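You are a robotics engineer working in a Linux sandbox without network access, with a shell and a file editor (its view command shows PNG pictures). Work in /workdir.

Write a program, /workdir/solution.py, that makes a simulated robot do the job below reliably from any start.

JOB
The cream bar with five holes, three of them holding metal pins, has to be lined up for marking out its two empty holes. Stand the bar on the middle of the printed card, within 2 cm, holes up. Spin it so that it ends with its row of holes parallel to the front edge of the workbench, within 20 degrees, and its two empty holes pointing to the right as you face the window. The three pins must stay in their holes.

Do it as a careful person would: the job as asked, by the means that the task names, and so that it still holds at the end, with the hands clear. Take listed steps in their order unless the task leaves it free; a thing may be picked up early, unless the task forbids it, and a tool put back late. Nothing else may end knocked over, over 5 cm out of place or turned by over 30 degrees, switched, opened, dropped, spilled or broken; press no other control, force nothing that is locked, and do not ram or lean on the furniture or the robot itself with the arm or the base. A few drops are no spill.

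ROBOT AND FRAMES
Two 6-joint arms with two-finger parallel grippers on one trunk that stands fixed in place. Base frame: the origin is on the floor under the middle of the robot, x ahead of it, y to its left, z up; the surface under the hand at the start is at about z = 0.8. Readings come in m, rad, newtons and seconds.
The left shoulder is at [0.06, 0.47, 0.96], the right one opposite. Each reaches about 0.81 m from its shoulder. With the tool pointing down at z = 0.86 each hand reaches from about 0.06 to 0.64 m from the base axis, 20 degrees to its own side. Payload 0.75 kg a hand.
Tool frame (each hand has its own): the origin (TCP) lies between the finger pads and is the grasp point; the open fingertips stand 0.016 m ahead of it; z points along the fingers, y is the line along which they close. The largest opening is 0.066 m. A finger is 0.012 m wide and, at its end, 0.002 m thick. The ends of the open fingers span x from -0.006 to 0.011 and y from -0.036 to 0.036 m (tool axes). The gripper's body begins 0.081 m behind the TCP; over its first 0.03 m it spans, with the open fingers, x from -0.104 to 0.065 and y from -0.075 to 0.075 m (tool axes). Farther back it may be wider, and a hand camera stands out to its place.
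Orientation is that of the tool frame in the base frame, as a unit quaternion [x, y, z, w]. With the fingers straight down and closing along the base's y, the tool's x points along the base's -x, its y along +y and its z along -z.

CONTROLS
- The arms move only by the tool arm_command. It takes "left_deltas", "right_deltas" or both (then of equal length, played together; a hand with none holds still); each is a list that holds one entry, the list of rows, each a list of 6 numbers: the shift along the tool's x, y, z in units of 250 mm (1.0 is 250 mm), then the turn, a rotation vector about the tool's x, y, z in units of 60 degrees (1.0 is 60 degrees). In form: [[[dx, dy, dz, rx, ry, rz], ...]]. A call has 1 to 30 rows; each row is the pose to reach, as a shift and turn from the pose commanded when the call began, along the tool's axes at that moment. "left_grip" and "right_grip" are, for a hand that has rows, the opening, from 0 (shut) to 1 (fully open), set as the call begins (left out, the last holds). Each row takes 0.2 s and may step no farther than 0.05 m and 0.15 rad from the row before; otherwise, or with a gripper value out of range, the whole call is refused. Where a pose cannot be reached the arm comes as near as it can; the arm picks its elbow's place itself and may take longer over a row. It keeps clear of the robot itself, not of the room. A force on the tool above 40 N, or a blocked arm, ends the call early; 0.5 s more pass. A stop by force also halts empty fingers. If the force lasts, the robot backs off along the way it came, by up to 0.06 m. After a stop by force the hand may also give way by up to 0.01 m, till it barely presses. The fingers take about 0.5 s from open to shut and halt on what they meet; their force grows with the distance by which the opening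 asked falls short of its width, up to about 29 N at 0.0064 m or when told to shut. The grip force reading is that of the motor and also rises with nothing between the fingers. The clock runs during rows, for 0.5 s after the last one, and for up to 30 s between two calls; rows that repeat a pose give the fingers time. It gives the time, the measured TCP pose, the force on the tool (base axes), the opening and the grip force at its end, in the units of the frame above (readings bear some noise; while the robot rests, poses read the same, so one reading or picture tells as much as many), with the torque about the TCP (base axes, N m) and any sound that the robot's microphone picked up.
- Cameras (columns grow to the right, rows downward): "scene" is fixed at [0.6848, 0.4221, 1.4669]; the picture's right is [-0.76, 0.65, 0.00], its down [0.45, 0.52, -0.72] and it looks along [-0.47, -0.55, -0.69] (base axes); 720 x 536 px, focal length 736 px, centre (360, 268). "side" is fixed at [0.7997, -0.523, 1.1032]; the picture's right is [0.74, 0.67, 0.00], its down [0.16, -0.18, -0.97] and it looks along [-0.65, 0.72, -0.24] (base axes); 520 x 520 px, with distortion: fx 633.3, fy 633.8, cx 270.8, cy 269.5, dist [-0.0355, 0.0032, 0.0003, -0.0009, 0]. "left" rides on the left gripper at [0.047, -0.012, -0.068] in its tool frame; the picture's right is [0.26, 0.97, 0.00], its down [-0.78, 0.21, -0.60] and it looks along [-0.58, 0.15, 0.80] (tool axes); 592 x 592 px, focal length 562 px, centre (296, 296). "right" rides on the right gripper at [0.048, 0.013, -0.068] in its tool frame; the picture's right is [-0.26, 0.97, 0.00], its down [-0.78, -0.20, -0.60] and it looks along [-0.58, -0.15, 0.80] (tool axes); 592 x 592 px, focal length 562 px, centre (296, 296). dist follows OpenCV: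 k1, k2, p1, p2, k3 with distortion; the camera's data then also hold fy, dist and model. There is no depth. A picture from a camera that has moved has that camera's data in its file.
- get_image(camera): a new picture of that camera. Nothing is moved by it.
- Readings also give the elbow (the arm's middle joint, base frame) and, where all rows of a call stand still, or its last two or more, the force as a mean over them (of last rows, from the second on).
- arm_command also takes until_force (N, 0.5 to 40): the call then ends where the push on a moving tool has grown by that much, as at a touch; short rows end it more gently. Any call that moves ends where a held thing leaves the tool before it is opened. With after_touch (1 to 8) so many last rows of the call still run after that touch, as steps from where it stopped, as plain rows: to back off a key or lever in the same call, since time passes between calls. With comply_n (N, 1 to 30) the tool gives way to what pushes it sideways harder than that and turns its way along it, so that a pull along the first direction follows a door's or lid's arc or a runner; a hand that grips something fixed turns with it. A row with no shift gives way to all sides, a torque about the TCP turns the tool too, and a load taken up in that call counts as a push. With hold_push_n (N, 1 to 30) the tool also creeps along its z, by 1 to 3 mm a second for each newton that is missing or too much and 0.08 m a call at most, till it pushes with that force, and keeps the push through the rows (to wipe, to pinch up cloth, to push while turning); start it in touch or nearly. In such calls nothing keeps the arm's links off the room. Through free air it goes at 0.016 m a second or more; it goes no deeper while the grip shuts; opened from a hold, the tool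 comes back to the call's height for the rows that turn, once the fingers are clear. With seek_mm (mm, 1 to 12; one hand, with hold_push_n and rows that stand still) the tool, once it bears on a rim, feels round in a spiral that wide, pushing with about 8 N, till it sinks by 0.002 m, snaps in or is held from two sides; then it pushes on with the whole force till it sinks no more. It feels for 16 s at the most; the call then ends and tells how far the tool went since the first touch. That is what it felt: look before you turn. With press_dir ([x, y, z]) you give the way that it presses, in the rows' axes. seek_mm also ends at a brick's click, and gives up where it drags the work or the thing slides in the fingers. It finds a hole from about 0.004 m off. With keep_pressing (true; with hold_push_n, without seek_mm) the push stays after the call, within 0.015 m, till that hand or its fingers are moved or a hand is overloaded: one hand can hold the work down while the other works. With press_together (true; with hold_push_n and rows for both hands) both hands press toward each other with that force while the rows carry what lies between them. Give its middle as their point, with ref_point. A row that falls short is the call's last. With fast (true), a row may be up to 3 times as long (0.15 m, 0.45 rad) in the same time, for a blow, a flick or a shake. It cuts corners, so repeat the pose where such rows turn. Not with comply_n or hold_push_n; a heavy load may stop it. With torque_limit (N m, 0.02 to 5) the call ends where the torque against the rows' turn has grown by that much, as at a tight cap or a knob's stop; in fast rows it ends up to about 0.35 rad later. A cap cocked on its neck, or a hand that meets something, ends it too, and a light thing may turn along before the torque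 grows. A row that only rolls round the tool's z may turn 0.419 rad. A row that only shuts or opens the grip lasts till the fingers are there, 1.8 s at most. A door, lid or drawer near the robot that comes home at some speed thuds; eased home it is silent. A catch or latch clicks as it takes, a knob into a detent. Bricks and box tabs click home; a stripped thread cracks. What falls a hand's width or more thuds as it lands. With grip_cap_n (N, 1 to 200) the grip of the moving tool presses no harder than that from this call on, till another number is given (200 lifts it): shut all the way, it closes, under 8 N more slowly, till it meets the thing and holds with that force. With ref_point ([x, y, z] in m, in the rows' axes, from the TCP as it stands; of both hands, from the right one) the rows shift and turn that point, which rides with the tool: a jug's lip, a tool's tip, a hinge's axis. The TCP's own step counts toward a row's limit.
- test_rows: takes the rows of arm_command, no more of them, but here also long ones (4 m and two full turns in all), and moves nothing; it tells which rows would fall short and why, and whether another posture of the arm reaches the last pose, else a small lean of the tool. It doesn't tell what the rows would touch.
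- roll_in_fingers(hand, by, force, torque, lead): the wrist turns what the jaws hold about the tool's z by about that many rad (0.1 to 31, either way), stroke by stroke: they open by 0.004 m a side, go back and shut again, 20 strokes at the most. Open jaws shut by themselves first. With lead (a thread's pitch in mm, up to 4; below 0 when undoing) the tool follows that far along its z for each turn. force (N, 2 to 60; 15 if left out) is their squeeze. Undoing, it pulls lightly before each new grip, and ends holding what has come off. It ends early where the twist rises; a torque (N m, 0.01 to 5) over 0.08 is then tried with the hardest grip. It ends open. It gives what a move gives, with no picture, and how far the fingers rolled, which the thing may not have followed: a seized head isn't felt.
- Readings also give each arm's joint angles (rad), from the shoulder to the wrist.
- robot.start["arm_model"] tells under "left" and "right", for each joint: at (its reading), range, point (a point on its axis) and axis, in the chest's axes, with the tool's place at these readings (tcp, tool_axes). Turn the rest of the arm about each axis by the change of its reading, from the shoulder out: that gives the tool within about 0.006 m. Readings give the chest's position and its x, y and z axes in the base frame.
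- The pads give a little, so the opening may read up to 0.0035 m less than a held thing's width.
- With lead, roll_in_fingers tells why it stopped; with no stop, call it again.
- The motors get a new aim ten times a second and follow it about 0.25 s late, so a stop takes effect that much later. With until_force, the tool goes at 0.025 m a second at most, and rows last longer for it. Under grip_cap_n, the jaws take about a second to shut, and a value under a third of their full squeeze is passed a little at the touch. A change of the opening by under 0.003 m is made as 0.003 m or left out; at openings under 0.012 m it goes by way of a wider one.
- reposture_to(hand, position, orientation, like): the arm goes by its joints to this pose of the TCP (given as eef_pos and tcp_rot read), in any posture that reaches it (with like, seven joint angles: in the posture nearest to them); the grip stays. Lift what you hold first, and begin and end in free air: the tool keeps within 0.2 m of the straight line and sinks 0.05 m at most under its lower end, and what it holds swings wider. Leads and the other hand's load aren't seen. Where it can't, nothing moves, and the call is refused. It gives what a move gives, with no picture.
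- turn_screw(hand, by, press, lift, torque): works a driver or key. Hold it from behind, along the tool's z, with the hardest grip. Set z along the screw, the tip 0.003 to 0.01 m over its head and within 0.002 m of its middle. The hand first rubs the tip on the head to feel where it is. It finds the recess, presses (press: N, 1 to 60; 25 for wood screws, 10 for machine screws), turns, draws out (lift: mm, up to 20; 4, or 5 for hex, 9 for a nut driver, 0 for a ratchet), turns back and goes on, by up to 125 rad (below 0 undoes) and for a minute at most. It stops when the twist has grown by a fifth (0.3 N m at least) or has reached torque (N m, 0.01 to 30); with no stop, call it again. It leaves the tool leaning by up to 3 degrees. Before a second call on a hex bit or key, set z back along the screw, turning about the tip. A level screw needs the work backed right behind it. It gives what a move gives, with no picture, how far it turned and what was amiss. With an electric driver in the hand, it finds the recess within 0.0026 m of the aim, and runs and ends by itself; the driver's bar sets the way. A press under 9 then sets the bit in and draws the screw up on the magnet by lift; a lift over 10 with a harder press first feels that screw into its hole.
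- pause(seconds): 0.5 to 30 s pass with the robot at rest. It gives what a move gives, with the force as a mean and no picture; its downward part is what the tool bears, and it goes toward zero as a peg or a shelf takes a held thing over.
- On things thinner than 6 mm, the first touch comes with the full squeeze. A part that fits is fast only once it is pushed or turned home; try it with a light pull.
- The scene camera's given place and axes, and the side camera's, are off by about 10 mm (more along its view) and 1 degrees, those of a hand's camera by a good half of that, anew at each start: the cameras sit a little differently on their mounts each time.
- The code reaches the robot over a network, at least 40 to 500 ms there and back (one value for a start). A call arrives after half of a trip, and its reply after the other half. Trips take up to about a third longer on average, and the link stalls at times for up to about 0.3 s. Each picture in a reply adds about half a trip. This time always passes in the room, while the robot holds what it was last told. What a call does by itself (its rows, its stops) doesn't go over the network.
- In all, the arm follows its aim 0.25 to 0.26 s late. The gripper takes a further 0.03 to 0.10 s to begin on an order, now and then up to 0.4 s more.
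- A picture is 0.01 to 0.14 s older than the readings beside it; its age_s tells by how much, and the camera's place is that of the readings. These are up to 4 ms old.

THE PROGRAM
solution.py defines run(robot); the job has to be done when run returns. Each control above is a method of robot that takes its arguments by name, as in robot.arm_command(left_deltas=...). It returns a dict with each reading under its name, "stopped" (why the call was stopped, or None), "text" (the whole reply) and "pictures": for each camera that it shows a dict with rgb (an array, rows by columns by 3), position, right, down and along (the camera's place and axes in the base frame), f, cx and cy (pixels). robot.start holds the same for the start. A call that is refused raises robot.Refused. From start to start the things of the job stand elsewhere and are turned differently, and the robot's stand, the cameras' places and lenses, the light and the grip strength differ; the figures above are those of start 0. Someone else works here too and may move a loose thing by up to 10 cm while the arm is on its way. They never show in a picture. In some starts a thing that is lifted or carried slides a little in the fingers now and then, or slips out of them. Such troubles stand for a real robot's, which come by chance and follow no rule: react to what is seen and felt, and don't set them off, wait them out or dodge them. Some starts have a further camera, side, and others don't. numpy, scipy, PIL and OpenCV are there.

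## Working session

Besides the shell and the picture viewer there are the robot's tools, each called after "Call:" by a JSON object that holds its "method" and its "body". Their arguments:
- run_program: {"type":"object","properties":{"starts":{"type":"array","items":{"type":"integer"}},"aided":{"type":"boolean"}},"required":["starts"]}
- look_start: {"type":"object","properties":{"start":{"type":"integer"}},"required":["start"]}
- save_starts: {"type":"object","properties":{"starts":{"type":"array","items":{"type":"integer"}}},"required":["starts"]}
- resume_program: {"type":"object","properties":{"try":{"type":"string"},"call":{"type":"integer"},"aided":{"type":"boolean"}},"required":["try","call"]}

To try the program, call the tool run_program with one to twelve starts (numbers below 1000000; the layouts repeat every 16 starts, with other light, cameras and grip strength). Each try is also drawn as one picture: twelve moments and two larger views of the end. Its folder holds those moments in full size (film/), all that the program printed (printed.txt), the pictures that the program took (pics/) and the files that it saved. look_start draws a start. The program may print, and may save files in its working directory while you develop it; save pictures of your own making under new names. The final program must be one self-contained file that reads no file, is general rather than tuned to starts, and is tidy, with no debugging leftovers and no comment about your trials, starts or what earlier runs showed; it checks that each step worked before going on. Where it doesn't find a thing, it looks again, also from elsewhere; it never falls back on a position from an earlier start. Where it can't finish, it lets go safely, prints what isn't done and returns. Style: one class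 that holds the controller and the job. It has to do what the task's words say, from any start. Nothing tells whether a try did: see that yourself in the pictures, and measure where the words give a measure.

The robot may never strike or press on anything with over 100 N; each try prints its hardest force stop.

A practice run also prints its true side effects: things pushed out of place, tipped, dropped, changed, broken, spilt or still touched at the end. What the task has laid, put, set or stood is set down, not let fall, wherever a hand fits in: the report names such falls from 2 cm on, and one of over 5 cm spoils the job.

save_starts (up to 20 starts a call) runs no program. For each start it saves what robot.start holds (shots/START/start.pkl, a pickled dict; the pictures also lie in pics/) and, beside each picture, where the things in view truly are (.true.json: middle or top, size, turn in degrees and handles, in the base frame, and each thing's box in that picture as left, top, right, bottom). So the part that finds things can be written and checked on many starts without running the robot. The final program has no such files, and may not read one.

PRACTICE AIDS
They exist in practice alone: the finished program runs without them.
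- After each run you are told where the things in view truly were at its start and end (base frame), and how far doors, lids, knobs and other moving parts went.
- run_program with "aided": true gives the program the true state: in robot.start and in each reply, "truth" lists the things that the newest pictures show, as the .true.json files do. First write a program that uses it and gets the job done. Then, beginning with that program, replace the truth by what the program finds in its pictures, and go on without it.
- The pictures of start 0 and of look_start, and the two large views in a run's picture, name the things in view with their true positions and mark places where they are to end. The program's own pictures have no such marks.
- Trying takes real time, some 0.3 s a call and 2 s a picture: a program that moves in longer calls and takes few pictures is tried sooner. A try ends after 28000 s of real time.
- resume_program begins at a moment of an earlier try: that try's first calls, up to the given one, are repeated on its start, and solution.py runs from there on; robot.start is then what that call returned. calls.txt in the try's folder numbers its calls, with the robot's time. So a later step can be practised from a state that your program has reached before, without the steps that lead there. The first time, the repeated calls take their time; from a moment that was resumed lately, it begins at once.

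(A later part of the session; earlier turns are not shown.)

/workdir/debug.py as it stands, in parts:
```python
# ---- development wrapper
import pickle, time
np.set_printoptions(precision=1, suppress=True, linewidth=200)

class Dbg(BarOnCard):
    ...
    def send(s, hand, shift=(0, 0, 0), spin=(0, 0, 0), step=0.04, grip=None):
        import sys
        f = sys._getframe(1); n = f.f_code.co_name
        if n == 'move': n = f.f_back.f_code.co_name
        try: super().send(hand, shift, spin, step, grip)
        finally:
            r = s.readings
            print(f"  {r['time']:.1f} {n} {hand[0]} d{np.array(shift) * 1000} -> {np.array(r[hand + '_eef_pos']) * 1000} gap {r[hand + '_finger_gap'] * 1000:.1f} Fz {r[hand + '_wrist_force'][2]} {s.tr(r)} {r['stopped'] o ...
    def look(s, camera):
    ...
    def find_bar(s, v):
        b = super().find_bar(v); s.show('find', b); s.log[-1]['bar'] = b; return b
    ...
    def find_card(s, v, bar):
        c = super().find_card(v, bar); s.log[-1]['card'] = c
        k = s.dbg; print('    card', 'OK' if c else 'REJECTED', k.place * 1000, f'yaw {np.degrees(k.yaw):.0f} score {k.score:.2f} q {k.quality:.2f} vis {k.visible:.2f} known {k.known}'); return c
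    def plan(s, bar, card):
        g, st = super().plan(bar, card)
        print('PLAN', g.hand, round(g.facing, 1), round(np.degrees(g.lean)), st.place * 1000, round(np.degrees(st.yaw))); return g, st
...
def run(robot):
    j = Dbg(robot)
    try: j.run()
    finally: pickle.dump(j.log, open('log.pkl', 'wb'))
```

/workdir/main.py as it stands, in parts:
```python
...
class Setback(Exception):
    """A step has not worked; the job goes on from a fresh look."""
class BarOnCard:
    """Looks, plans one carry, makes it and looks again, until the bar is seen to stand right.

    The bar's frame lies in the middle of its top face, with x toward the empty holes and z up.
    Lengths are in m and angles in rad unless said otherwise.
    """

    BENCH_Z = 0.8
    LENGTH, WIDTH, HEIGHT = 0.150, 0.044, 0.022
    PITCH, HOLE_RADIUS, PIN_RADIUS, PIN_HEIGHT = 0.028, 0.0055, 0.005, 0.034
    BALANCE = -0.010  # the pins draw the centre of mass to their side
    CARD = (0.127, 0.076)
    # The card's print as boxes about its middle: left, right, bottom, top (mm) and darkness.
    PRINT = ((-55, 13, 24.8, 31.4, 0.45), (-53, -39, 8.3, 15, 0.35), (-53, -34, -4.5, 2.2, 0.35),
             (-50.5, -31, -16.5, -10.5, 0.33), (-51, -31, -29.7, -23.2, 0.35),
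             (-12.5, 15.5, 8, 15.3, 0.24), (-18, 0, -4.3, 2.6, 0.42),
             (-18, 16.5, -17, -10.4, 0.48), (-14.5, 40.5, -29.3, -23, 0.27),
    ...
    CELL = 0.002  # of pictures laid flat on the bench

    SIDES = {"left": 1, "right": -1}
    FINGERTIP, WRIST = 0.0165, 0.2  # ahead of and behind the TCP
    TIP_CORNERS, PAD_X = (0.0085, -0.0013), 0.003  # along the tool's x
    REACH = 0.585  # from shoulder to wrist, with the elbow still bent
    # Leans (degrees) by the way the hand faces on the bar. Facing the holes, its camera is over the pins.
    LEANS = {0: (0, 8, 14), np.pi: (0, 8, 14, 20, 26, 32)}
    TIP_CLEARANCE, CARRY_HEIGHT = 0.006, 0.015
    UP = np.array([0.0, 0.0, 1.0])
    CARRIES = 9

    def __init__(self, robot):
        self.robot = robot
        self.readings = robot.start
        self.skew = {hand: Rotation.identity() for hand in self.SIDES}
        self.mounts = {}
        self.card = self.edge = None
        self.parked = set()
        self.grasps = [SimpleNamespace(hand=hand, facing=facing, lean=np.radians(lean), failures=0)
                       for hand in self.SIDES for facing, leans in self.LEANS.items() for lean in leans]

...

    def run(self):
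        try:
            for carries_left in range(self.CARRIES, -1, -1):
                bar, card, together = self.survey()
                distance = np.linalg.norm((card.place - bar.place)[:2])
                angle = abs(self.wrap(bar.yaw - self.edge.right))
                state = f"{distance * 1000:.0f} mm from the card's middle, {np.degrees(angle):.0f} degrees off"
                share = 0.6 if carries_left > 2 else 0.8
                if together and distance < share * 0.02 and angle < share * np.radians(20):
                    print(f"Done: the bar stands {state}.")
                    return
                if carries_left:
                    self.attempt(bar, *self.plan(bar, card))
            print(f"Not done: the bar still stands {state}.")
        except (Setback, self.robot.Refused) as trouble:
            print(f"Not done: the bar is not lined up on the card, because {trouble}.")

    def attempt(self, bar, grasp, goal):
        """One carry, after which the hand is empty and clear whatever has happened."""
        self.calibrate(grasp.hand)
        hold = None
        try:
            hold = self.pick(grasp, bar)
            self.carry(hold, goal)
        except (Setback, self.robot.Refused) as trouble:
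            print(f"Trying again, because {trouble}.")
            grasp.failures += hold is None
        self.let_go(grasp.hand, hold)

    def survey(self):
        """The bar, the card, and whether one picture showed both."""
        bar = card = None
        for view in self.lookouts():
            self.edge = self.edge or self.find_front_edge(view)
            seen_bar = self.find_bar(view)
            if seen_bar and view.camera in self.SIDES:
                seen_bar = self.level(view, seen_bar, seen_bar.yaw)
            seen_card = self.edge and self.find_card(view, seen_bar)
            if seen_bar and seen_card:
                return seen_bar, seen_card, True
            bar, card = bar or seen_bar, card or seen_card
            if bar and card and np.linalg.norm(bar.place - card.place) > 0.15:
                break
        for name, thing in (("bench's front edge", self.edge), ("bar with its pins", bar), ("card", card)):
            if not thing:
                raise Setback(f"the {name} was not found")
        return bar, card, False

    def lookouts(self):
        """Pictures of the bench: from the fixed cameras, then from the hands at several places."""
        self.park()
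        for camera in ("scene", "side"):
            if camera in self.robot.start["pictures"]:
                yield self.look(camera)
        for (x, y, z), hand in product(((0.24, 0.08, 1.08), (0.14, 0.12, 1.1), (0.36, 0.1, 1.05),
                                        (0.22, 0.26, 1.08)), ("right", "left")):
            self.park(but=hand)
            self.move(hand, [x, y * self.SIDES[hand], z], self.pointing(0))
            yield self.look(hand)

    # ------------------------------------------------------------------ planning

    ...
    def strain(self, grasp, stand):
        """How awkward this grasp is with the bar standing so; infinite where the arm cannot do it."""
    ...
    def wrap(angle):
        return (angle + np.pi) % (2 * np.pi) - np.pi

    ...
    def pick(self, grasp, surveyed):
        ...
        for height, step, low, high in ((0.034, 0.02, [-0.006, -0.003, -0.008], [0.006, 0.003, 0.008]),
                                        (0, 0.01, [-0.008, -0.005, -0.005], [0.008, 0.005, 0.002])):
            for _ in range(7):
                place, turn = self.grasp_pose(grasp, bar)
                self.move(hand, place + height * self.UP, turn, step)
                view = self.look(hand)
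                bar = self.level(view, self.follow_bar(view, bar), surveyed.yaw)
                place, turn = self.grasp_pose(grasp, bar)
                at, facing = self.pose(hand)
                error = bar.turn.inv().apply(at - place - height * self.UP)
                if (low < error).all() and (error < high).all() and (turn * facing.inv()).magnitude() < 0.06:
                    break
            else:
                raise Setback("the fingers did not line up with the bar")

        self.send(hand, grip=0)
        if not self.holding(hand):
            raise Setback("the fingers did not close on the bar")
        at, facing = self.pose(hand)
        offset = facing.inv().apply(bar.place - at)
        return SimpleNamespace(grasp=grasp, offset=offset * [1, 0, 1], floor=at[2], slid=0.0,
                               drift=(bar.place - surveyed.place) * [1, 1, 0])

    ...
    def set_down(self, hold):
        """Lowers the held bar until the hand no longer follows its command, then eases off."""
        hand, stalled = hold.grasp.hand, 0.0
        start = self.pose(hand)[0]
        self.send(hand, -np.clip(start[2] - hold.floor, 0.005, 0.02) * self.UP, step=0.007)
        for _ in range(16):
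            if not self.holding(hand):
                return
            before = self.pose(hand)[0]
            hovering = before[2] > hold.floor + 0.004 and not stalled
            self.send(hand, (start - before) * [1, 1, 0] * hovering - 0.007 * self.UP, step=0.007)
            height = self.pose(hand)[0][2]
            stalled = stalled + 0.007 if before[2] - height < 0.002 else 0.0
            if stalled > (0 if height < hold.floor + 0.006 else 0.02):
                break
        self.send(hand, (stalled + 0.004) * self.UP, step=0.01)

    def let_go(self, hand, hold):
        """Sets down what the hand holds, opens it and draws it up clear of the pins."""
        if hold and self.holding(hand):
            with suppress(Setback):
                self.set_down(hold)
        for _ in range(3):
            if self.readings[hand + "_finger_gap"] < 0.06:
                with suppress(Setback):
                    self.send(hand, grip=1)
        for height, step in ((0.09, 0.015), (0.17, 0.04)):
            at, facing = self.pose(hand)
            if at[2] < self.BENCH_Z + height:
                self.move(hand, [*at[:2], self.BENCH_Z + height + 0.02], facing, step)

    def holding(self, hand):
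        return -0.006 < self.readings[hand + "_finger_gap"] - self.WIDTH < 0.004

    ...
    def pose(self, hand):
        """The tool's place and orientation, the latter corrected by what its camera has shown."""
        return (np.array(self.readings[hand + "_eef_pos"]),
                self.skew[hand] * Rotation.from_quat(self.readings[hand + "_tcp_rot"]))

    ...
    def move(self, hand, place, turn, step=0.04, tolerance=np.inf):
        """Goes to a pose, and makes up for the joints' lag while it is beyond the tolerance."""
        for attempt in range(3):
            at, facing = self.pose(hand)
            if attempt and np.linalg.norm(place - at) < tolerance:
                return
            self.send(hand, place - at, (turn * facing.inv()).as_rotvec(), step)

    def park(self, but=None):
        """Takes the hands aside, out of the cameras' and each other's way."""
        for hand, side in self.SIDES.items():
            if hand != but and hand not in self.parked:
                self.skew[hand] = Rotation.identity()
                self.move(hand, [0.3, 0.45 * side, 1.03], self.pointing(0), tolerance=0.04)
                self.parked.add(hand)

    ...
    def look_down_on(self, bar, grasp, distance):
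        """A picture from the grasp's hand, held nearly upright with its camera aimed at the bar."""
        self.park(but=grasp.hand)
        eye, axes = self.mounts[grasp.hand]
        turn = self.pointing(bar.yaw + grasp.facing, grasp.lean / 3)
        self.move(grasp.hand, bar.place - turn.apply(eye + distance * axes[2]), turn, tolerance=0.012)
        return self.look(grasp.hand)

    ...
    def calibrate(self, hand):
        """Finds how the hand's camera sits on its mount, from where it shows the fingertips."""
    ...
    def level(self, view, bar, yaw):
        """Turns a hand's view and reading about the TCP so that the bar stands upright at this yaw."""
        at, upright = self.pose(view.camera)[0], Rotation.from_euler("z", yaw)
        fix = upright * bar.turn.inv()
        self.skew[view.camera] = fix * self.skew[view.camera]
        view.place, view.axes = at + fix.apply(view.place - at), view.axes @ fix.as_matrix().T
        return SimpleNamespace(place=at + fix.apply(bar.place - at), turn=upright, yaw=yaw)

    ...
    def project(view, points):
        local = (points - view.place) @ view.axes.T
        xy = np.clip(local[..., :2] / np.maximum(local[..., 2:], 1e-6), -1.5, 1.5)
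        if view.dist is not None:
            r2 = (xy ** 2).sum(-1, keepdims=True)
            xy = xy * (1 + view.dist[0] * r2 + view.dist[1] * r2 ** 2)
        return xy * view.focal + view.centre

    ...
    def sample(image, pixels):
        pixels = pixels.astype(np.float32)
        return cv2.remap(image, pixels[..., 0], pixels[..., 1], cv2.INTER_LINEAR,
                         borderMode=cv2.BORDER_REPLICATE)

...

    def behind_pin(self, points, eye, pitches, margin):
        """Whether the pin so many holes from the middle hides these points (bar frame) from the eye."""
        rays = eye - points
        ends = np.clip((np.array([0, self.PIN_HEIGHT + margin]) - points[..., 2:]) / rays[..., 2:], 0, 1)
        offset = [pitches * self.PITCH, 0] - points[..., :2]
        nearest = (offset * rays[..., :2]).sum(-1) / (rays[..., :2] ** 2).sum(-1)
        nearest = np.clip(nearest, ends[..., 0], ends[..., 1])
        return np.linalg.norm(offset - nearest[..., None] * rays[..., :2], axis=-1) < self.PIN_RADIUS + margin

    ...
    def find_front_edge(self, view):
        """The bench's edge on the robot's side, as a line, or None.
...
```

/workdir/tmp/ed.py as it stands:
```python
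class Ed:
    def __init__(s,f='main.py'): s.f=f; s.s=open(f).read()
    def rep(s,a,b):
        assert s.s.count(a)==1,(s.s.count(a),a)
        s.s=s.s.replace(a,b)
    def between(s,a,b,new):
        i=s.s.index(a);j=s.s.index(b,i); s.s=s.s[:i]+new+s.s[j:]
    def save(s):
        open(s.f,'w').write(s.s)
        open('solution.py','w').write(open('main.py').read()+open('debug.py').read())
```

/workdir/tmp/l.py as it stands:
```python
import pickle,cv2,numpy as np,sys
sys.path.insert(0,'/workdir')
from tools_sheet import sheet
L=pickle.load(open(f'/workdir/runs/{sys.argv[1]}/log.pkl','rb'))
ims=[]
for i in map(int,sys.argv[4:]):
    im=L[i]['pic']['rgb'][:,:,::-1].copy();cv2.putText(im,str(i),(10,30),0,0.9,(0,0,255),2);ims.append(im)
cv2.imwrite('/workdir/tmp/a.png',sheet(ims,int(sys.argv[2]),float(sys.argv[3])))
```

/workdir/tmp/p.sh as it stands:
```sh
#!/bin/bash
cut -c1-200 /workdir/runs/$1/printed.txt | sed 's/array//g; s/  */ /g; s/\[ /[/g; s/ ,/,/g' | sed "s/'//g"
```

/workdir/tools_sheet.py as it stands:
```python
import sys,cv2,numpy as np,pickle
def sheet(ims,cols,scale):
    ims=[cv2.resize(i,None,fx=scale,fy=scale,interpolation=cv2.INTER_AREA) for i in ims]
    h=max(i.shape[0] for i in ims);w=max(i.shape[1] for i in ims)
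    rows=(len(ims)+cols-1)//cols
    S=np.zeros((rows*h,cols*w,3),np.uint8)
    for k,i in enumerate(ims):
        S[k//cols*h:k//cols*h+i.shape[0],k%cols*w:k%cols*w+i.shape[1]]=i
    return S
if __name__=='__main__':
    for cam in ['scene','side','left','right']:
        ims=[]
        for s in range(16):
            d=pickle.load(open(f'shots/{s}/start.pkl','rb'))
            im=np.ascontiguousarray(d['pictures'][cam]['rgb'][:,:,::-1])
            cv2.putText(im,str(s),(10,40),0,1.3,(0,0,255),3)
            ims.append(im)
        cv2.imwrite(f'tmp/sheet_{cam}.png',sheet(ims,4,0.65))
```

```bash
cd /workdir; python - <<'E'
import sys;sys.path.insert(0,'tmp')
from ed import Ed
d=open('debug.py').read()
d=d.replace("import pickle, time\n","import pickle, time, builtins\n_f = open('dbg.txt', 'w')\ndef print(*a):\n    builtins.print(*a, file=_f, flush=True)\n    if str(a[0])[:3] in ('Try', 'Don', 'Not'): builtins.print(*a)\n")
d=d.replace("Fz {r[hand + '_wrist_force'][2]}","G {r[hand + '_finger_force']} Fz {r[hand + '_wrist_force'][2]}")
open('debug.py','w').write(d)
e=Ed()
e.between('    def run(self):','    def attempt(','''    def run(self):
        try:
            for carries_left in range(self.CARRIES, -1, -1):
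                card, view = self.survey()
                distance = np.linalg.norm((card.place - self.bar.place)[:2])
                angle = abs(self.wrap(self.bar.yaw - self.edge.right))
                state = f"the bar stands {distance * 1000:.0f} mm off the card's middle, {np.degrees(angle):.0f} deg askew"
                share = 0.6 if carries_left > 2 else 0.8
                if view and distance < share * self.MAX_DISTANCE and angle < share * self.MAX_ANGLE:
                    if self.pins_stand(view, self.bar):
                        print(f"Done: {state}, with its three pins in.")
                    else:
                        print(f"Not done: {state}, but not all three pins are seen in their holes.")
                    return
                if carries_left:
                    self.attempt(self.bar, *self.plan(self.bar, card))
            print(f"Not done: {state}.")
        except (Setback, self.robot.Refused) as trouble:
            print(f"Not done: the bar is not known to be lined up on the card, because {trouble}.")

''')
e.between('    def survey(self):','''        for (x, y, z), hand in product(''','''    def survey(self):
        """Finds the bar anew. Returns the card, and the picture that showed both if there was one."""
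        self.bar = card = None
        for view in self.lookouts():
            self.edge = self.edge or self.find_front_edge(view)
            seen_bar = self.find_bar(view)
            if seen_bar and view.camera in self.SIDES:
                seen_bar = self.level(view, seen_bar, seen_bar.yaw)
            seen_card = self.edge and self.find_card(view, seen_bar)
            if seen_bar and seen_card:
                self.bar = seen_bar
                return seen_card, view
            self.bar, card = self.bar or seen_bar, card or seen_card
            if self.bar and card and np.linalg.norm(self.bar.place - card.place) > 0.15:
                break
        for name, thing in (("bench's front edge", self.edge), ("bar with its pins", self.bar), ("card", card)):
            if not thing:
                raise Setback(f"the {name} was not found")
        return card, None

    def lookouts(self):
        """Pictures of the bench: from the fixed cameras, from above the bar, then from several places."""
        self.park()
        for camera in ("scene", "side"):
            if camera in self.robot.start["pictures"]:
                yield self.look(camera)
        if self.bar:
            grasp = min(self.grasps, key=lambda grasp: self.strain(grasp, self.bar))
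            if np.isfinite(self.strain(grasp, self.bar)):
                self.calibrate(grasp.hand)
                yield self.look_down_on(self.bar, grasp, 0.27)
''')
e.rep('self.card = self.edge = None','self.bar = self.card = self.edge = None')
e.rep('''    BENCH_Z = 0.8
''','''    MAX_DISTANCE, MAX_ANGLE = 0.02, np.radians(20)
    BENCH_Z = 0.8
''')
e.rep('''    TIP_CLEARANCE, CARRY_HEIGHT = 0.006, 0.015
''','''    TIP_CLEARANCE, CARRY_HEIGHT = 0.006, 0.015
    GRIP = 0.4  # squeezes the bar with full force, yet is too wide to catch a pin
''')
e.rep('self.send(hand, grip=0)\n','self.send(hand, grip=self.GRIP)\n')
e.rep('''            if stalled > (0 if height < hold.floor + 0.006 else 0.02):
                break
''','''            pressing = stalled > 0.01 or stalled and self.readings[hand + "_wrist_force"][2] > 8
            if stalled > 0.02 or pressing and height < hold.floor + 0.006:
                break
''')
e.between('''        for height, step in ((0.09, 0.015)''','''    def holding(''','''        at, facing = self.pose(hand)
        missing = self.BENCH_Z + 0.13 - at[2]
        if missing > 0:
            self.move(hand, at - missing * facing.apply([0, 0, 1]), facing, 0.015, tolerance=0.02)

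''')
e.rep('''    def behind_pin(self,''','''    def pins_stand(self, view, bar):
        """Whether a shaft stands out from its background above each of the three holes."""
        across = np.cross(self.UP, bar.place - view.place)
        across = np.linspace(-0.007, 0.007, 11)[:, None] * across / np.linalg.norm(across)
        shaft = bar.place + np.linspace(0.012, 0.033, 8)[:, None, None] * self.UP + across
        light = cv2.GaussianBlur(view.light, (0, 0), 0.7)
        shafts = (self.project(view, shaft + bar.turn.apply([pitches * self.PITCH, 0, 0])) for pitches in (0, -1, -2))
        return all(np.median(np.ptp(self.sample(light, pixels), axis=1)) > 0.13 for pixels in shafts)

    def behind_pin(self,''')
e.save()
E
sed -i 's#printed.txt#dbg.txt#' tmp/p.sh; python -c "import main"
```

```text
(no output)
```

Call:
{"method": "run_program", "body": {"starts": [11,12,13,14,15,19,100,101,102,103,104,105], "aided": true}}

```text
start 11: the program ran to its end; ended at 83 s after 74 calls; force stops 0; side effects: none; picture: runs/014_start11/film.png
truly, at the start (base frame, m): pin rack middle [0.45, 0.05, 0.811], turned -30.0 degrees; test card middle [0.35, -0.245, 0.8], turned -79.0 degrees; dowel pin middle [0.402, 0.078, 0.831], turned -30.0 degrees; dowel pin middle [0.426, 0.064, 0.831], turned -30.0 degrees; dowel pin middle [0.45, 0.05, 0.831], turned -30.0 degrees
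truly, at the end (base frame, m): pin rack middle [0.348, -0.247, 0.811], turned -89.0 degrees; test card middle [0.35, -0.245, 0.8], turned -79.0 degrees; dowel pin middle [0.348, -0.247, 0.831], turned -89.0 degrees; dowel pin middle [0.348, -0.219, 0.831], turned -89.0 degrees; dowel pin middle [0.347, -0.191, 0.831], turned -89.0 degrees; test block middle [0.595, 0.69, 0.834], turned -102.0 degrees
truly, parts that move: vise release button slides from 0 (shut) to 6 (open) mm: -0 at the start, -0 to -0 on the way, -0 at the end
Done: the bar stands 7 mm off the card's middle, 1 deg askew, with its three pins in.

start 12: the program ran to its end; ended at 65 s after 54 calls; force stops 0; side effects: none; picture: runs/014_start12/film.png
truly, at the start (base frame, m): pin rack middle [0.4, 0.1, 0.811], turned -30.0 degrees; test card middle [0.308, -0.087, 0.8], turned -82.0 degrees; dowel pin middle [0.352, 0.128, 0.831], turned -30.0 degrees; dowel pin middle [0.376, 0.114, 0.831], turned -30.0 degrees; dowel pin middle [0.4, 0.1, 0.831], turned -30.0 degrees
truly, at the end (base frame, m): pin rack middle [0.311, -0.093, 0.811], turned -90.0 degrees; test card middle [0.308, -0.087, 0.8], turned -82.0 degrees; medium bolt middle [0.643, -0.501, 0.807], turned -76.0 degrees; dowel pin middle [0.311, -0.093, 0.831], turned -94.0 degrees; medium bolt middle [0.652, -0.527, 0.807], turned -8.0 degrees; parts bin middle [0.664, -0.54, 0.838], turned -90.0 degrees; short bolt middle [0.671, -0.53, 0.814], turned -139.0 degrees; dowel pin middle [0.311, -0.064, 0.831], turned -94.0 degrees; short bolt middle [0.675, -0.528, 0.807], turned -123.0 degrees; medium bolt middle [0.683, -0.508, 0.807], turned -112.0 degrees; medium bolt middle [0.682, -0.534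, 0.807], turned -124.0 degrees
Trying again, because the arm was stopped (stopped in row 2 (left hand): the held thing left the tool; the commanded pose is now the measured one).
Done: the bar stands 6 mm off the card's middle, 0 deg askew, with its three pins in.

start 13: the program ran to its end; ended at 84 s after 68 calls; force stops 0; side effects: none; picture: runs/014_start13/film.png
truly, at the start (base frame, m): pin rack middle [0.45, 0.1, 0.811], turned -30.0 degrees; test card middle [0.363, -0.168, 0.8], turned 73.0 degrees; dowel pin middle [0.402, 0.128, 0.831], turned -30.0 degrees; dowel pin middle [0.426, 0.114, 0.831], turned -30.0 degrees; dowel pin middle [0.45, 0.1, 0.831], turned -30.0 degrees
truly, at the end (base frame, m): pin rack middle [0.36, -0.169, 0.811], turned -90.0 degrees; test card middle [0.363, -0.168, 0.8], turned 73.0 degrees; dowel pin middle [0.36, -0.169, 0.831], turned -90.0 degrees; dowel pin middle [0.36, -0.141, 0.831], turned -90.0 degrees; dowel pin middle [0.36, -0.113, 0.831], turned -90.0 degrees; bearing housing middle [0.57, -0.73, 0.812], turned -90.0 degrees
Done: the bar stands 4 mm off the card's middle, 1 deg askew, with its three pins in.

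start 14: the program ran to its end; ended at 50 s after 42 calls; force stops 0; side effects: none; picture: runs/014_start14/film.png
truly, at the start (base frame, m): pin rack middle [0.45, 0.15, 0.811], turned -30.0 degrees; test card middle [0.353, -0.063, 0.8], turned 26.0 degrees; dowel pin middle [0.402, 0.178, 0.831], turned -30.0 degrees; dowel pin middle [0.426, 0.164, 0.831], turned -30.0 degrees; dowel pin middle [0.45, 0.15, 0.831], turned -30.0 degrees
truly, at the end (base frame, m): pin rack middle [0.354, -0.063, 0.811], turned -90.0 degrees; test card middle [0.353, -0.063, 0.8], turned 26.0 degrees; silver housing bushing middle [0.57, -0.68, 0.829], slid to 0.0 (shut 0.0, open 0.012); bearing housing middle [0.57, -0.68, 0.812], turned -90.0 degrees; dowel pin middle [0.353, -0.063, 0.831], turned -90.0 degrees; medium bolt middle [0.693, -0.451, 0.807], turned -76.0 degrees
truly, parts that move: silver housing bushing slides from 0 (shut) to 12 (open) mm: 0 at the start, 0 to 0 on the way, 0 at the end
Done: the bar stands 1 mm off the card's middle, 0 deg askew, with its three pins in.

start 15: the program ran to its end; ended at 47 s after 40 calls; force stops 0; side effects: none; picture: runs/014_start15/film.png
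truly, at the start (base frame, m): pin rack middle [0.45, 0.15, 0.811], turned -30.0 degrees; test card middle [0.337, -0.003, 0.8], turned 53.0 degrees; dowel pin middle [0.402, 0.178, 0.831], turned -30.0 degrees; dowel pin middle [0.426, 0.164, 0.831], turned -30.0 degrees; dowel pin middle [0.45, 0.15, 0.831], turned -30.0 degrees
truly, at the end (base frame, m): pin rack middle [0.339, -0.008, 0.811], turned -91.0 degrees; test card middle [0.337, -0.003, 0.8], turned 53.0 degrees; silver housing bushing middle [0.57, -0.68, 0.829], slid to 0.0 (shut 0.0, open 0.012); bearing housing middle [0.57, -0.68, 0.812], turned -90.0 degrees; medium bolt middle [0.693, -0.451, 0.807], turned -76.0 degrees; dowel pin middle [0.339, 0.048, 0.831], turned -90.0 degrees
truly, parts that move: silver housing bushing slides from 0 (shut) to 12 (open) mm: 0 at the start, 0 to 0 on the way, 0 at the end
Done: the bar stands 6 mm off the card's middle, 0 deg askew, with its three pins in.

start 19: the program ran to its end; ended at 139 s after 116 calls; force stops 0; side effects: none; picture: runs/014_start19/film.png
truly, at the start (base frame, m): pin rack middle [0.45, 0.15, 0.811], turned -30.0 degrees; test card middle [0.465, -0.015, 0.8], turned -90.0 degrees; dowel pin middle [0.402, 0.178, 0.831], turned -30.0 degrees; dowel pin middle [0.426, 0.164, 0.831], turned -30.0 degrees; dowel pin middle [0.45, 0.15, 0.831], turned -30.0 degrees
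truly, at the end (base frame, m): pin rack middle [0.476, -0.01, 0.811], turned -92.0 degrees; test card middle [0.47, -0.017, 0.8], turned -90.0 degrees; bearing housing middle [0.57, -0.68, 0.812], turned -90.0 degrees; red housing bushing middle [0.57, -0.745, 0.829], slid to 0.0 (shut 0.0, open 0.012); medium bolt middle [0.693, -0.451, 0.807], turned -76.0 degrees
truly, parts that move: red housing bushing slides from 0 (shut) to 12 (open) mm: 0 at the start, 0 to 0 on the way, 0 at the end
Trying again, because the arm was stopped (stopped in row 2 (right hand): the held thing left the tool; the commanded pose is now the measured one).
Trying again, because the hand's camera lost the bar.
Done: the bar stands 5 mm off the card's middle, 1 deg askew, with its three pins in.

start 100: the program ran to its end; ended at 43 s after 36 calls; force stops 0; side effects: none; picture: runs/014_start100/film.png
truly, at the start (base frame, m): pin rack middle [0.45, 0.15, 0.811], turned -30.0 degrees; test card middle [0.348, -0.019, 0.8], turned -132.0 degrees; dowel pin middle [0.402, 0.178, 0.831], turned -30.0 degrees; dowel pin middle [0.426, 0.164, 0.831], turned -30.0 degrees; dowel pin middle [0.45, 0.15, 0.831], turned -30.0 degrees
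truly, at the end (base frame, m): pin rack middle [0.349, -0.021, 0.811], turned -91.0 degrees; test card middle [0.348, -0.019, 0.8], turned -132.0 degrees; bearing housing middle [0.57, -0.68, 0.812], turned -90.0 degrees; medium bolt middle [0.693, -0.451, 0.807], turned -76.0 degrees
Done: the bar stands 2 mm off the card's middle, 1 deg askew, with its three pins in.

start 101: the program ran to its end; ended at 73 s after 67 calls; force stops 0; side effects: none; picture: runs/014_start101/film.png
truly, at the start (base frame, m): pin rack middle [0.45, 0.1, 0.811], turned -30.0 degrees; test card middle [0.325, -0.171, 0.8], turned 12.0 degrees; dowel pin middle [0.402, 0.128, 0.831], turned -30.0 degrees; dowel pin middle [0.426, 0.114, 0.831], turned -30.0 degrees; dowel pin middle [0.45, 0.1, 0.831], turned -30.0 degrees
truly, at the end (base frame, m): pin rack middle [0.326, -0.172, 0.811], turned -90.0 degrees; test card middle [0.325, -0.171, 0.8], turned 12.0 degrees; dowel pin middle [0.326, -0.172, 0.831], turned -90.0 degrees; dowel pin middle [0.326, -0.144, 0.831], turned -90.0 degrees; dowel pin middle [0.326, -0.116, 0.831], turned -90.0 degrees
truly, parts that move: vise release button slides from 0 (shut) to 6 (open) mm: -0 at the start, -0 to -0 on the way, -0 at the end
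Done: the bar stands 3 mm off the card's middle, 0 deg askew, with its three pins in.

start 102: the program ran to its end; ended at 55 s after 42 calls; force stops 0; side effects: none; picture: runs/014_start102/film.png
truly, at the start (base frame, m): pin rack middle [0.45, 0.15, 0.811], turned -30.0 degrees; test card middle [0.382, -0.044, 0.8], turned -90.0 degrees; dowel pin middle [0.402, 0.178, 0.831], turned -30.0 degrees; dowel pin middle [0.426, 0.164, 0.831], turned -30.0 degrees; dowel pin middle [0.45, 0.15, 0.831], turned -30.0 degrees
truly, at the end (base frame, m): pin rack middle [0.382, -0.051, 0.811], turned -90.0 degrees; test card middle [0.382, -0.044, 0.8], turned -90.0 degrees; silver housing bushing middle [0.57, -0.68, 0.829], slid to 0.0 (shut 0.0, open 0.012); bearing housing middle [0.57, -0.68, 0.812], turned -90.0 degrees; medium bolt middle [0.693, -0.451, 0.807], turned -76.0 degrees
truly, parts that move: silver housing bushing slides from 0 (shut) to 12 (open) mm: 0 at the start, 0 to 0 on the way, 0 at the end
Done: the bar stands 6 mm off the card's middle, 1 deg askew, with its three pins in.

start 103: the program ran to its end; ended at 159 s after 136 calls; force stops 1, the hardest at 40 N; side effects: none; picture: runs/014_start103/film.png
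truly, at the start (base frame, m): pin rack middle [0.45, 0.15, 0.811], turned -30.0 degrees; test card middle [0.405, -0.083, 0.8], turned 16.0 degrees; dowel pin middle [0.402, 0.178, 0.831], turned -30.0 degrees; dowel pin middle [0.426, 0.164, 0.831], turned -30.0 degrees; dowel pin middle [0.45, 0.15, 0.831], turned -30.0 degrees
truly, at the end (base frame, m): pin rack middle [0.41, -0.083, 0.811], turned -89.0 degrees; test card middle [0.41, -0.083, 0.8], turned 17.0 degrees; bearing housing middle [0.57, -0.68, 0.812], turned -90.0 degrees; dowel pin middle [0.41, -0.084, 0.831], turned -101.0 degrees; medium bolt middle [0.693, -0.451, 0.807], turned -76.0 degrees
truly, parts that move: vise release button slides from 0 (shut) to 6 (open) mm: -0 at the start, -0 to -0 on the way, -0 at the end
Trying again, because the arm was stopped (stopped in row 2 (left hand): the held thing left the tool; the commanded pose is now the measured one).
Trying again, because the arm was stopped (stopped in row 1 (right hand): the force on the tool passed its limit at 40 N (the readings are from after the stop); the commanded pose is now the measured one).
Trying again, because the hand's camera lost the bar.
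Trying again, because the bar slid too far down the fingers.
Done: the bar stands 1 mm off the card's middle, 1 deg askew, with its three pins in.

start 104: the program ran to its end; ended at 48 s after 38 calls; force stops 0; side effects: none; picture: runs/014_start104/film.png
truly, at the start (base frame, m): pin rack middle [0.45, 0.1, 0.811], turned -30.0 degrees; test card middle [0.352, -0.1, 0.8], turned 89.0 degrees; dowel pin middle [0.402, 0.128, 0.831], turned -30.0 degrees; dowel pin middle [0.426, 0.114, 0.831], turned -30.0 degrees; dowel pin middle [0.45, 0.1, 0.831], turned -30.0 degrees
truly, at the end (base frame, m): pin rack middle [0.352, -0.105, 0.811], turned -91.0 degrees; test card middle [0.352, -0.1, 0.8], turned 89.0 degrees; dowel pin middle [0.351, -0.105, 0.831], turned -91.0 degrees; silver housing bushing middle [0.57, -0.73, 0.829], slid to 0.0 (shut 0.0, open 0.012); dowel pin middle [0.352, -0.077, 0.831], turned -91.0 degrees; bearing housing middle [0.57, -0.73, 0.812], turned -90.0 degrees
truly, parts that move: silver housing bushing slides from 0 (shut) to 12 (open) mm: 0 at the start, 0 to 0 on the way, 0 at the end
Done: the bar stands 4 mm off the card's middle, 1 deg askew, with its three pins in.

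start 105: the program ran to its end; ended at 78 s after 70 calls; force stops 0; side effects: none; picture: runs/014_start105/film.png
truly, at the start (base frame, m): pin rack middle [0.5, 0.1, 0.811], turned -30.0 degrees; test card middle [0.364, -0.162, 0.8], turned -165.0 degrees; dowel pin middle [0.452, 0.128, 0.831], turned -30.0 degrees; dowel pin middle [0.476, 0.114, 0.831], turned -30.0 degrees; dowel pin middle [0.5, 0.1, 0.831], turned -30.0 degrees
truly, at the end (base frame, m): pin rack middle [0.362, -0.162, 0.811], turned -91.0 degrees; test card middle [0.364, -0.162, 0.8], turned -165.0 degrees; dowel pin middle [0.362, -0.162, 0.831], turned -91.0 degrees; dowel pin middle [0.362, -0.134, 0.831], turned -92.0 degrees; dowel pin middle [0.363, -0.106, 0.831], turned -91.0 degrees
Done: the bar stands 3 mm off the card's middle, 1 deg askew, with its three pins in.
```

```bash
cd /workdir; cat > tmp/r.sh <<'E'
#!/bin/bash
# context round the setbacks
/workdir/tmp/p.sh $1 | sed 's/ card \[.*//; s/, {.*//' | grep -v "^ look\|^ follow" | grep -B${2:-8} -A${3:-6} Trying | cut -c1-150
E
chmod +x tmp/r.sh; tmp/r.sh 014_start103 11 5
```

```text
 19.3 lift l d[0. 0. 18.] -> [436.3 159.7 827.8] gap 43.8 G 20.9 Fz -12.5 bar [0.442, 0.157, 0.817] y-30.0 t1
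 20.2 lift l d[0. 0. 11.4] -> [436.2 160. 840.4] gap 43.8 G 21.5 Fz -11.6 bar [0.442, 0.158, 0.83] y-30.0 t1
 21.0 lift l d[-0. -0. -8.] -> [438.3 158.8 841.2] gap 43.8 G 20.9 Fz -6.2 bar [0.444, 0.156, 0.831] y-30.0 t0
 innovation [-1.5 0.3 -0.1] [-0.3 -1.3 0.5]
 22.2 carry l d[-17.6 -31.2 -5. ] -> [423.7 129.9 842.4] gap 43.8 G 21.1 Fz -3.2 bar [0.429, 0.126, 0.832] y-41.0 t2
 innovation [0. 0.4 -0.2] [-0.4 -1.1 0.6]
 23.7 carry l d[-20.5 -33.5 -5.9] -> [403.4 95.3 842.5] gap 43.8 G 21.1 Fz -2.0 bar [0.408, 0.09, 0.833] y-54.0 t3
 innovation [0.1 0.2 0.3] [-0.3 -1.5 0.2]
 25.1 carry l d[-17.8 -30.1 -6.4] -> [385.4 63.8 833.7] gap 43.8 G 21.1 Fz -2.2 bar [0.388, 0.058, 0.824] y-66.0 t2
 innovation [-0.2 0.3 -0. ] [-0.3 -1.4 0.4]
 27.0 carry l d[-17.4 -30. 2.5] -> [369.6 34.6 840.9] gap 26.0 G 0.1 Fz 0.3 bar [0.379, 0.049, 0.811] y-70.0 t0
Trying again, because the arm was stopped (stopped in row 2 (left hand): the held thing left the tool; the commanded pose is now the measured one).
 28.4 let_go l d[0 0 0] -> [369.6 34.7 840.8] gap 66.0 G 0.0 Fz 1.3 bar [0.379, 0.049, 0.811] y-70.0 t0
 30.1 let_go l d[-2.8 12.7 88.2] -> [362.7 46.9 912.6] gap 66.0 G 0.1 Fz -9.1 bar [0.379, 0.049, 0.811] y-70.0 t0
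 33.1 park l d[-62.7 403.1 117.4] -> [299.7 450.4 1031.6] gap 66.0 G 0.2 Fz 2.5 bar [0.379, 0.049, 0.811] y-70.0 t0
 find (([388.6, 34., 821.9]), ([-0., -0., -70.5]), 0.96
 card OK [414. -96. 799.9] yaw 15 score 11.30 q 0.88 vis 1.00 known True
PLAN right 3.1 14 [414. -96. 822.] -90
 mount [51.8 14.2 -77.5]
 40.4 look_down_on r d[98.7 408.1 -120.6] -> [397.3 -49.5 902.4] gap 66.0 G 0.1 Fz -3.3 bar [0.379, 0.049, 0.811] y-70.0 t0
 find (([379.6, 40.2, 819.7]), ([-3.9, -0.2, -71.2]), 1.0
 42.8 pick r d[-18.1 103.8 -45.3] -> [382.7 55.9 859.5] gap 66.0 G 0.1 Fz 1.9 bar [0.379, 0.049, 0.811] y-70.0 t0
 innovation [4.2 -3.2 1.2] [0.5 0.1 1.2]
 44.0 pick r d[-5.7 -6.8 -1.1] -> [374.7 46.8 833. ] gap 66.0 G 0.0 Fz -2.2 bar [0.379, 0.049, 0.811] y-70.0 t0
 innovation [-3.3 2.5 0.4] [-0.4 0. -0.5]
 44.9 pick r d[3.7 6.3 25.9] -> [374.7 47.2 836.1] gap 66.0 G 0.1 Fz -1.3 bar [0.379, 0.049, 0.811] y-70.0 t0
Trying again, because the arm was stopped (stopped in row 1 (right hand): the force on the tool passed its limit at 40 N (the readings are from after 
 46.9 let_go r d[9.4 -18.1 91.7] -> [384. 28.7 929.7] gap 66.0 G 0.1 Fz 0.9 bar [0.379, 0.049, 0.811] y-71.0 t0
 50.8 park r d[-84. -478.7 100.3] -> [303.1 -448.5 1028.4] gap 66.0 G 0.1 Fz 4.1 bar [0.379, 0.049, 0.811] y-71.0 t0
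 find (([388.5, 33.9, 821.9]), ([-0., -0., -70.6]), 0.97
 card OK [414. -96. 799.9] yaw 15 score 11.21 q 0.88 vis 1.00 known True
PLAN left 0 8 [360. -20. 822.] -90
 55.7 look_down_on l d[39.2 -352.8 -107.2] -> [337.4 103.9 923.1] gap 66.0 G 0.0 Fz -2.8 bar [0.379, 0.049, 0.811] y-71.0 t0
 find (([376.3, 45.7, 821.3]), ([-1.8, -1.7, -70.5]), 0.99
 57.9 pick l d[38.6 -47.7 -67.6] -> [375.4 55.4 854. ] gap 66.0 G 0.1 Fz 1.2 bar [0.379, 0.049, 0.811] y-71.0 t0
 innovation [-0.3 0.3 -0. ] [0.2 0.3 0. ]
 59.4 pick l d[0.7 1. -32.5] -> [380.2 51. 828.5] gap 66.0 G 0.1 Fz 4.7 bar [0.379, 0.049, 0.811] y-71.0 t0
 innovation [1.6 0.1 0.6] [0.1 -0.3 0. ]
 60.4 pick l d[-3.6 4. -6.4] -> [376.8 55.4 818.6] gap 66.0 G 0.1 Fz 4.1 bar [0.379, 0.049, 0.811] y-71.0 t0
Trying again, because the hands camera lost the bar.
 63.0 let_go l d[-5.4 15.1 110.2] -> [366. 74.4 906.4] gap 66.0 G 0.1 Fz -9.1 bar [0.379, 0.049, 0.811] y-71.0 t0
 64.0 let_go l d[5.4 -3.9 22.4] -> [372.2 71.1 929.2] gap 66.0 G 0.1 Fz -6.5 bar [0.379, 0.049, 0.811] y-71.0 t0
 66.8 park l d[-72.2 378.9 100.8] -> [300.2 446.7 1027.3] gap 66.0 G 0.1 Fz 4.0 bar [0.379, 0.049, 0.811] y-71.0 t0
 find (([388.5, 33.9, 821.9]), ([-0., -0., -70.5]), 0.96
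 card OK [414. -96. 799.9] yaw 15 score 11.32 q 0.89 vis 1.00 known True
--
 innovation [-1. -0.1 -0.3] [-0.2 0.1 -0.1]
 110.2 pick r d[-0.3 -3.3 -7. ] -> [352. 21. 820.8] gap 66.0 G 0.0 Fz 3.8 bar [0.349, 0.016, 0.811] y-91.0 t0
 innovation [-0.1 -0. 0.5] [-0.2 -0.3 0. ]
 111.4 pick r d[0 0 0] -> [352.2 20.9 820.6] gap 43.8 G 20.9 Fz 4.2 bar [0.348, 0.016, 0.811] y-91.0 t0
 112.6 lift r d[0. 0. 18.] -> [349.9 16.8 821. ] gap 43.8 G 20.9 Fz -3.4 bar [0.346, 0.012, 0.812] y-91.0 t1
 113.7 lift r d[0. 0. 17.6] -> [346.9 12.5 825.2] gap 43.8 G 21.2 Fz -9.7 bar [0.343, 0.007, 0.816] y-91.0 t2
 114.7 lift r d[0. 0. 13.4] -> [346.3 11.3 834.9] gap 43.8 G 20.5 Fz -12.2 bar [0.342, 0.006, 0.825] y-91.0 t3
 115.5 lift r d[-0. -0. -8.] -> [347.6 13. 836.2] gap 43.8 G 21.5 Fz -6.0 bar [0.343, 0.008, 0.827] y-91.0 t2
 innovation [0.5 -0.2 -0.4] [-0.4 0.8 -0.1]
 116.6 carry r d[20. -29.9 -0.3] -> [367.5 -11.8 839.5] gap 45.6 G 0.3 Fz -2.9 bar [0.364, -0.013, 0.811] y-87.0 t0
 innovation [-4.1 1.9 -19.5] [1.1 0.1 4.8]
Trying again, because the bar slid too far down the fingers.
 117.8 set_down r d[-0. -0. -5.] -> [368.2 -12.7 840.1] gap 26.0 G 0.1 Fz -2.8 bar [0.372, -0.012, 0.811] y-85.0 t0
 119.2 let_go r d[0 0 0] -> [368.3 -12.7 840.1] gap 66.0 G 0.0 Fz 0.6 bar [0.372, -0.012, 0.811] y-85.0 t0
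 121.0 let_go r d[-1.4 -13.7 88.8] -> [363.8 -28.5 912.6] gap 66.0 G 0.0 Fz -8.5 bar [0.372, -0.012, 0.811] y-85.0 t0
 124.1 park r d[-63.8 -421.5 117.4] -> [300.2 -447.6 1027.1] gap 66.0 G 0.1 Fz -1.0 bar [0.372, -0.012, 0.811] y-85.0 t0
 find (([381.2, -26.6, 821.8]), ([0., -0.1, -86. ]), 0.98
```

```bash
cd /workdir; tmp/r.sh 014_start19 10 8
```

```text
 57.5 lift r d[0. 0. 18.] -> [370.9 25.3 820.3] gap 43.7 G 28.2 Fz -5.7 bar [0.37, 0.012, 0.811] y-91.0 t1
 58.7 lift r d[0. 0. 17.8] -> [367.7 20.5 822.6] gap 43.7 G 28.0 Fz -12.2 bar [0.367, 0.007, 0.814] y-91.0 t2
 59.7 lift r d[0. 0. 15.5] -> [366.3 19.6 838.3] gap 43.7 G 27.8 Fz -12.4 bar [0.366, 0.006, 0.83] y-91.0 t3
 60.6 lift r d[-0. -0. -8.] -> [368.1 21.6 839.6] gap 43.7 G 27.9 Fz -5.4 bar [0.367, 0.008, 0.831] y-91.0 t2
 innovation [1.1 -0.1 0.2] [-0. 0.1 -0.6]
 61.9 carry r d[33.2 -7.4 -4.7] -> [400.9 17.2 850.5] gap 43.7 G 28.1 Fz -0.1 bar [0.401, 0.004, 0.841] y-90.0 t2
 innovation [0. -0.1 0. ] [0.1 -0. -0.6]
 63.3 carry r d[33.6 -10.3 -15.6] -> [433.7 8.3 834.5] gap 43.7 G 27.9 Fz -2.2 bar [0.433, -0.005, 0.822] y-91.0 t3
 innovation [0.3 -0. -2.6] [-0.1 -0.1 -0.4]
 65.2 carry r d[34. -8.4 3. ] -> [466.4 2.8 843.6] gap 26.0 G 0.1 Fz -2.0 bar [0.455, -0.007, 0.811] y-93.0 t0
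Trying again, because the arm was stopped (stopped in row 2 (right hand): the held thing left the tool; the commanded pose is now the measured one).
 67.1 let_go r d[0 0 0] -> [465.9 2.2 843.7] gap 66.0 G 0.0 Fz -3.0 bar [0.455, -0.007, 0.811] y-93.0 t0
 68.9 let_go r d[0.4 -29.6 81. ] -> [466.8 -26.8 908.9] gap 66.0 G 0.1 Fz -1.3 bar [0.455, -0.007, 0.811] y-93.0 t0
 72.4 park r d[-166.8 -423.2 121.1] -> [298.5 -449.4 1037.2] gap 66.0 G 0.0 Fz 5.4 bar [0.455, -0.007, 0.811] y-93.0 t0
 find (([458.5, -8.6, 822.1]), ([-0., -0.8, -92.6]), 1.0
 card OK [476. -18. 800.1] yaw 270 score 3.11 q 0.80 vis 0.42 known True
PLAN right 3.1 20 [476. -18. 822.] -90
 79.3 look_down_on r d[133.8 361.6 -125.8] -> [432.1 -96.8 905.4] gap 66.0 G 0.1 Fz -2.9 bar [0.455, -0.007, 0.811] y-93.0 t0
 find (([456.1, -7.6, 820.5]), ([0.4, -0.3, -93.4]), 1.0
--
 innovation [0.9 0.3 -0. ] [0.1 -0. -0.4]
 83.6 pick r d[1.4 0.1 -34.9] -> [458.7 10.3 831.2] gap 66.0 G 0.0 Fz 5.0 bar [0.455, -0.007, 0.811] y-93.0 t0
 innovation [-0.8 0.6 0.4] [0.3 -0.2 0. ]
 84.6 pick r d[-3. -4.2 -7.3] -> [455.4 6.4 820.5] gap 66.0 G 0.1 Fz 5.2 bar [0.455, -0.007, 0.811] y-93.0 t0
 innovation [0.5 0.3 -0.2] [0.2 -0.6 -0.2]
 85.9 pick r d[0 0 0] -> [455.2 6.1 819.9] gap 43.7 G 27.7 Fz 6.6 bar [0.455, -0.007, 0.811] y-93.0 t0
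 87.2 lift r d[0. 0. 18.] -> [452.3 3.7 820.3] gap 43.7 G 28.4 Fz -4.7 bar [0.452, -0.009, 0.812] y-92.0 t1
 88.4 lift r d[0. 0. 17.6] -> [449.3 0.2 824. ] gap 43.7 G 27.9 Fz -4.1 bar [0.448, -0.013, 0.811] y-92.0 t0
 89.4 lift r d[0. 0. 13.9] -> [448.8 -0.1 837.3] gap 44.7 G 0.3 Fz -8.5 bar [0.447, -0.014, 0.811] y-93.0 t0
 90.2 lift r d[-0. -0. -8.] -> [449.9 1. 839.1] gap 43.5 G 27.9 Fz -6.1 bar [0.449, -0.013, 0.812] y-93.0 t0
Trying again, because the hands camera lost the bar.
 92.0 set_down r d[-0. -0. -19.2] -> [454.1 5.2 838.4] gap 43.5 G 27.8 Fz 8.0 bar [0.453, -0.009, 0.812] y-93.0 t1
 93.0 set_down r d[-4.2 -4.2 -7. ] -> [453.5 4.3 838.7] gap 43.5 G 27.5 Fz 6.6 bar [0.453, -0.009, 0.812] y-93.0 t1
 94.0 set_down r d[-0. -0. -7.] -> [454. 4.3 837.6] gap 43.5 G 27.8 Fz 11.5 bar [0.453, -0.009, 0.811] y-93.0 t0
 95.1 set_down r d[-0. -0. -7.] -> [454.2 4.4 837.5] gap 43.5 G 27.7 Fz 16.4 bar [0.453, -0.009, 0.811] y-93.0 t0
 96.3 set_down r d[0. 0. 25.] -> [449.7 -0.3 838. ] gap 43.5 G 27.7 Fz -2.5 bar [0.449, -0.014, 0.812] y-93.0 t1
 97.7 let_go r d[0 0 0] -> [450.1 -0. 838.2] gap 66.0 G 0.1 Fz 0.5 bar [0.448, -0.015, 0.811] y-93.0 t0
 99.8 let_go r d[-0.3 -31.8 86.1] -> [449.5 -29.1 911.4] gap 66.0 G 0.1 Fz -1.1 bar [0.448, -0.015, 0.811] y-93.0 t0
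 103.0 park r d[-149.5 -420.9 118.6] -> [300.6 -450.8 1035.9] gap 66.0 G 0.2 Fz 3.3 bar [0.448, -0.015, 0.811] y-93.0 t0
```

```bash
cd /workdir; tmp/p.sh 014_start103 | sed 's/ card \[.*//' | sed -n '/^PLAN right 3.1 14/,/63.0 let_go/p' | grep -E "look|follow|pick|Try" | cut -c1-260; grep -n "" runs/014_start103/calls.txt | sed -n 28,42p; ls runs/014_start103 runs/014_start103/film
```

```text
 40.4 look_down_on r d[98.7 408.1 -120.6] -> [397.3 -49.5 902.4] gap 66.0 G 0.1 Fz -3.3 bar [0.379, 0.049, 0.811] y-70.0 t0
 look 10 right bar [0.379, 0.049, 0.811] y-70.0 t0
 42.8 pick r d[-18.1 103.8 -45.3] -> [382.7 55.9 859.5] gap 66.0 G 0.1 Fz 1.9 bar [0.379, 0.049, 0.811] y-70.0 t0
 look 11 right bar [0.379, 0.049, 0.811] y-70.0 t0
 follow (([382., 37., 822.1]), ([0.5, 0.1, -69.2]), 1.0, {bla: 1.0, bra: 1.0, rim: 1.0})
 44.0 pick r d[-5.7 -6.8 -1.1] -> [374.7 46.8 833. ] gap 66.0 G 0.0 Fz -2.2 bar [0.379, 0.049, 0.811] y-70.0 t0
 look 12 right bar [0.379, 0.049, 0.811] y-70.0 t0
 follow (([382.6, 40.8, 822.7]), ([-0.4, -0., -70.9]), 0.98, {bla: 1.0, bra: 1.0, inn: 1.0, rim: 0.93})
 44.9 pick r d[3.7 6.3 25.9] -> [374.7 47.2 836.1] gap 66.0 G 0.1 Fz -1.3 bar [0.379, 0.049, 0.811] y-70.0 t0
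Trying again, because the arm was stopped (stopped in row 1 (right hand): the force on the tool passed its limit at 40 N (the readings are from after the stop); the commanded pose is now the measured 
 look 13 scene bar [0.379, 0.049, 0.811] y-71.0 t0
 55.7 look_down_on l d[39.2 -352.8 -107.2] -> [337.4 103.9 923.1] gap 66.0 G 0.0 Fz -2.8 bar [0.379, 0.049, 0.811] y-71.0 t0
 look 14 left bar [0.379, 0.049, 0.811] y-71.0 t0
 57.9 pick l d[38.6 -47.7 -67.6] -> [375.4 55.4 854. ] gap 66.0 G 0.1 Fz 1.2 bar [0.379, 0.049, 0.811] y-71.0 t0
 look 15 left bar [0.379, 0.049, 0.811] y-71.0 t0
 follow (([378.5, 50., 819.9]), ([0.2, 0.3, -70.6]), 1.0, {bla: 1.0, bra: 1.0, out: 1.0, rim: 1.0})
 59.4 pick l d[0.7 1. -32.5] -> [380.2 51. 828.5] gap 66.0 G 0.1 Fz 4.7 bar [0.379, 0.049, 0.811] y-71.0 t0
 look 16 left bar [0.379, 0.049, 0.811] y-71.0 t0
 follow (([379., 48.3, 820.5]), ([0.1, -0.3, -70.5]), 0.95, {bla: 1.0, bra: 0.88, rim: 0.97})
 60.4 pick l d[-3.6 4. -6.4] -> [376.8 55.4 818.6] gap 66.0 G 0.1 Fz 4.1 bar [0.379, 0.049, 0.811] y-71.0 t0
 look 17 left bar [0.379, 0.049, 0.811] y-71.0 t0
Trying again, because the hands camera lost the bar.
28:28 33.2 s get_image
29:29 40.4 s arm_command
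30:30 40.5 s get_image
31:31 42.8 s arm_command
32:32 42.9 s get_image
33:33 44.0 s arm_command
34:34 44.1 s get_image
35:35 44.9 s arm_command
36:36 46.9 s arm_command
37:37 50.8 s arm_command
38:38 50.8 s get_image
39:39 55.7 s arm_command
40:40 55.7 s get_image
41:41 57.9 s arm_command
42:42 57.9 s get_image
runs/014_start103:
calls.txt
dbg.txt
film
film.png
log.pkl
pics
printed.txt
solution.py

runs/014_start103/film:
00_0s.png
01_17s.png
02_28s.png
03_47s.png
04_63s.png
05_74s.png
06_90s.png
07_99s.png
08_118s.png
09_131s.png
10_147s.png
11_159s.png
```

```bash
cd /workdir; python tmp/l.py 014_start103 3 0.8 10 11 12 15 16 17
```

```text
(no output)
```

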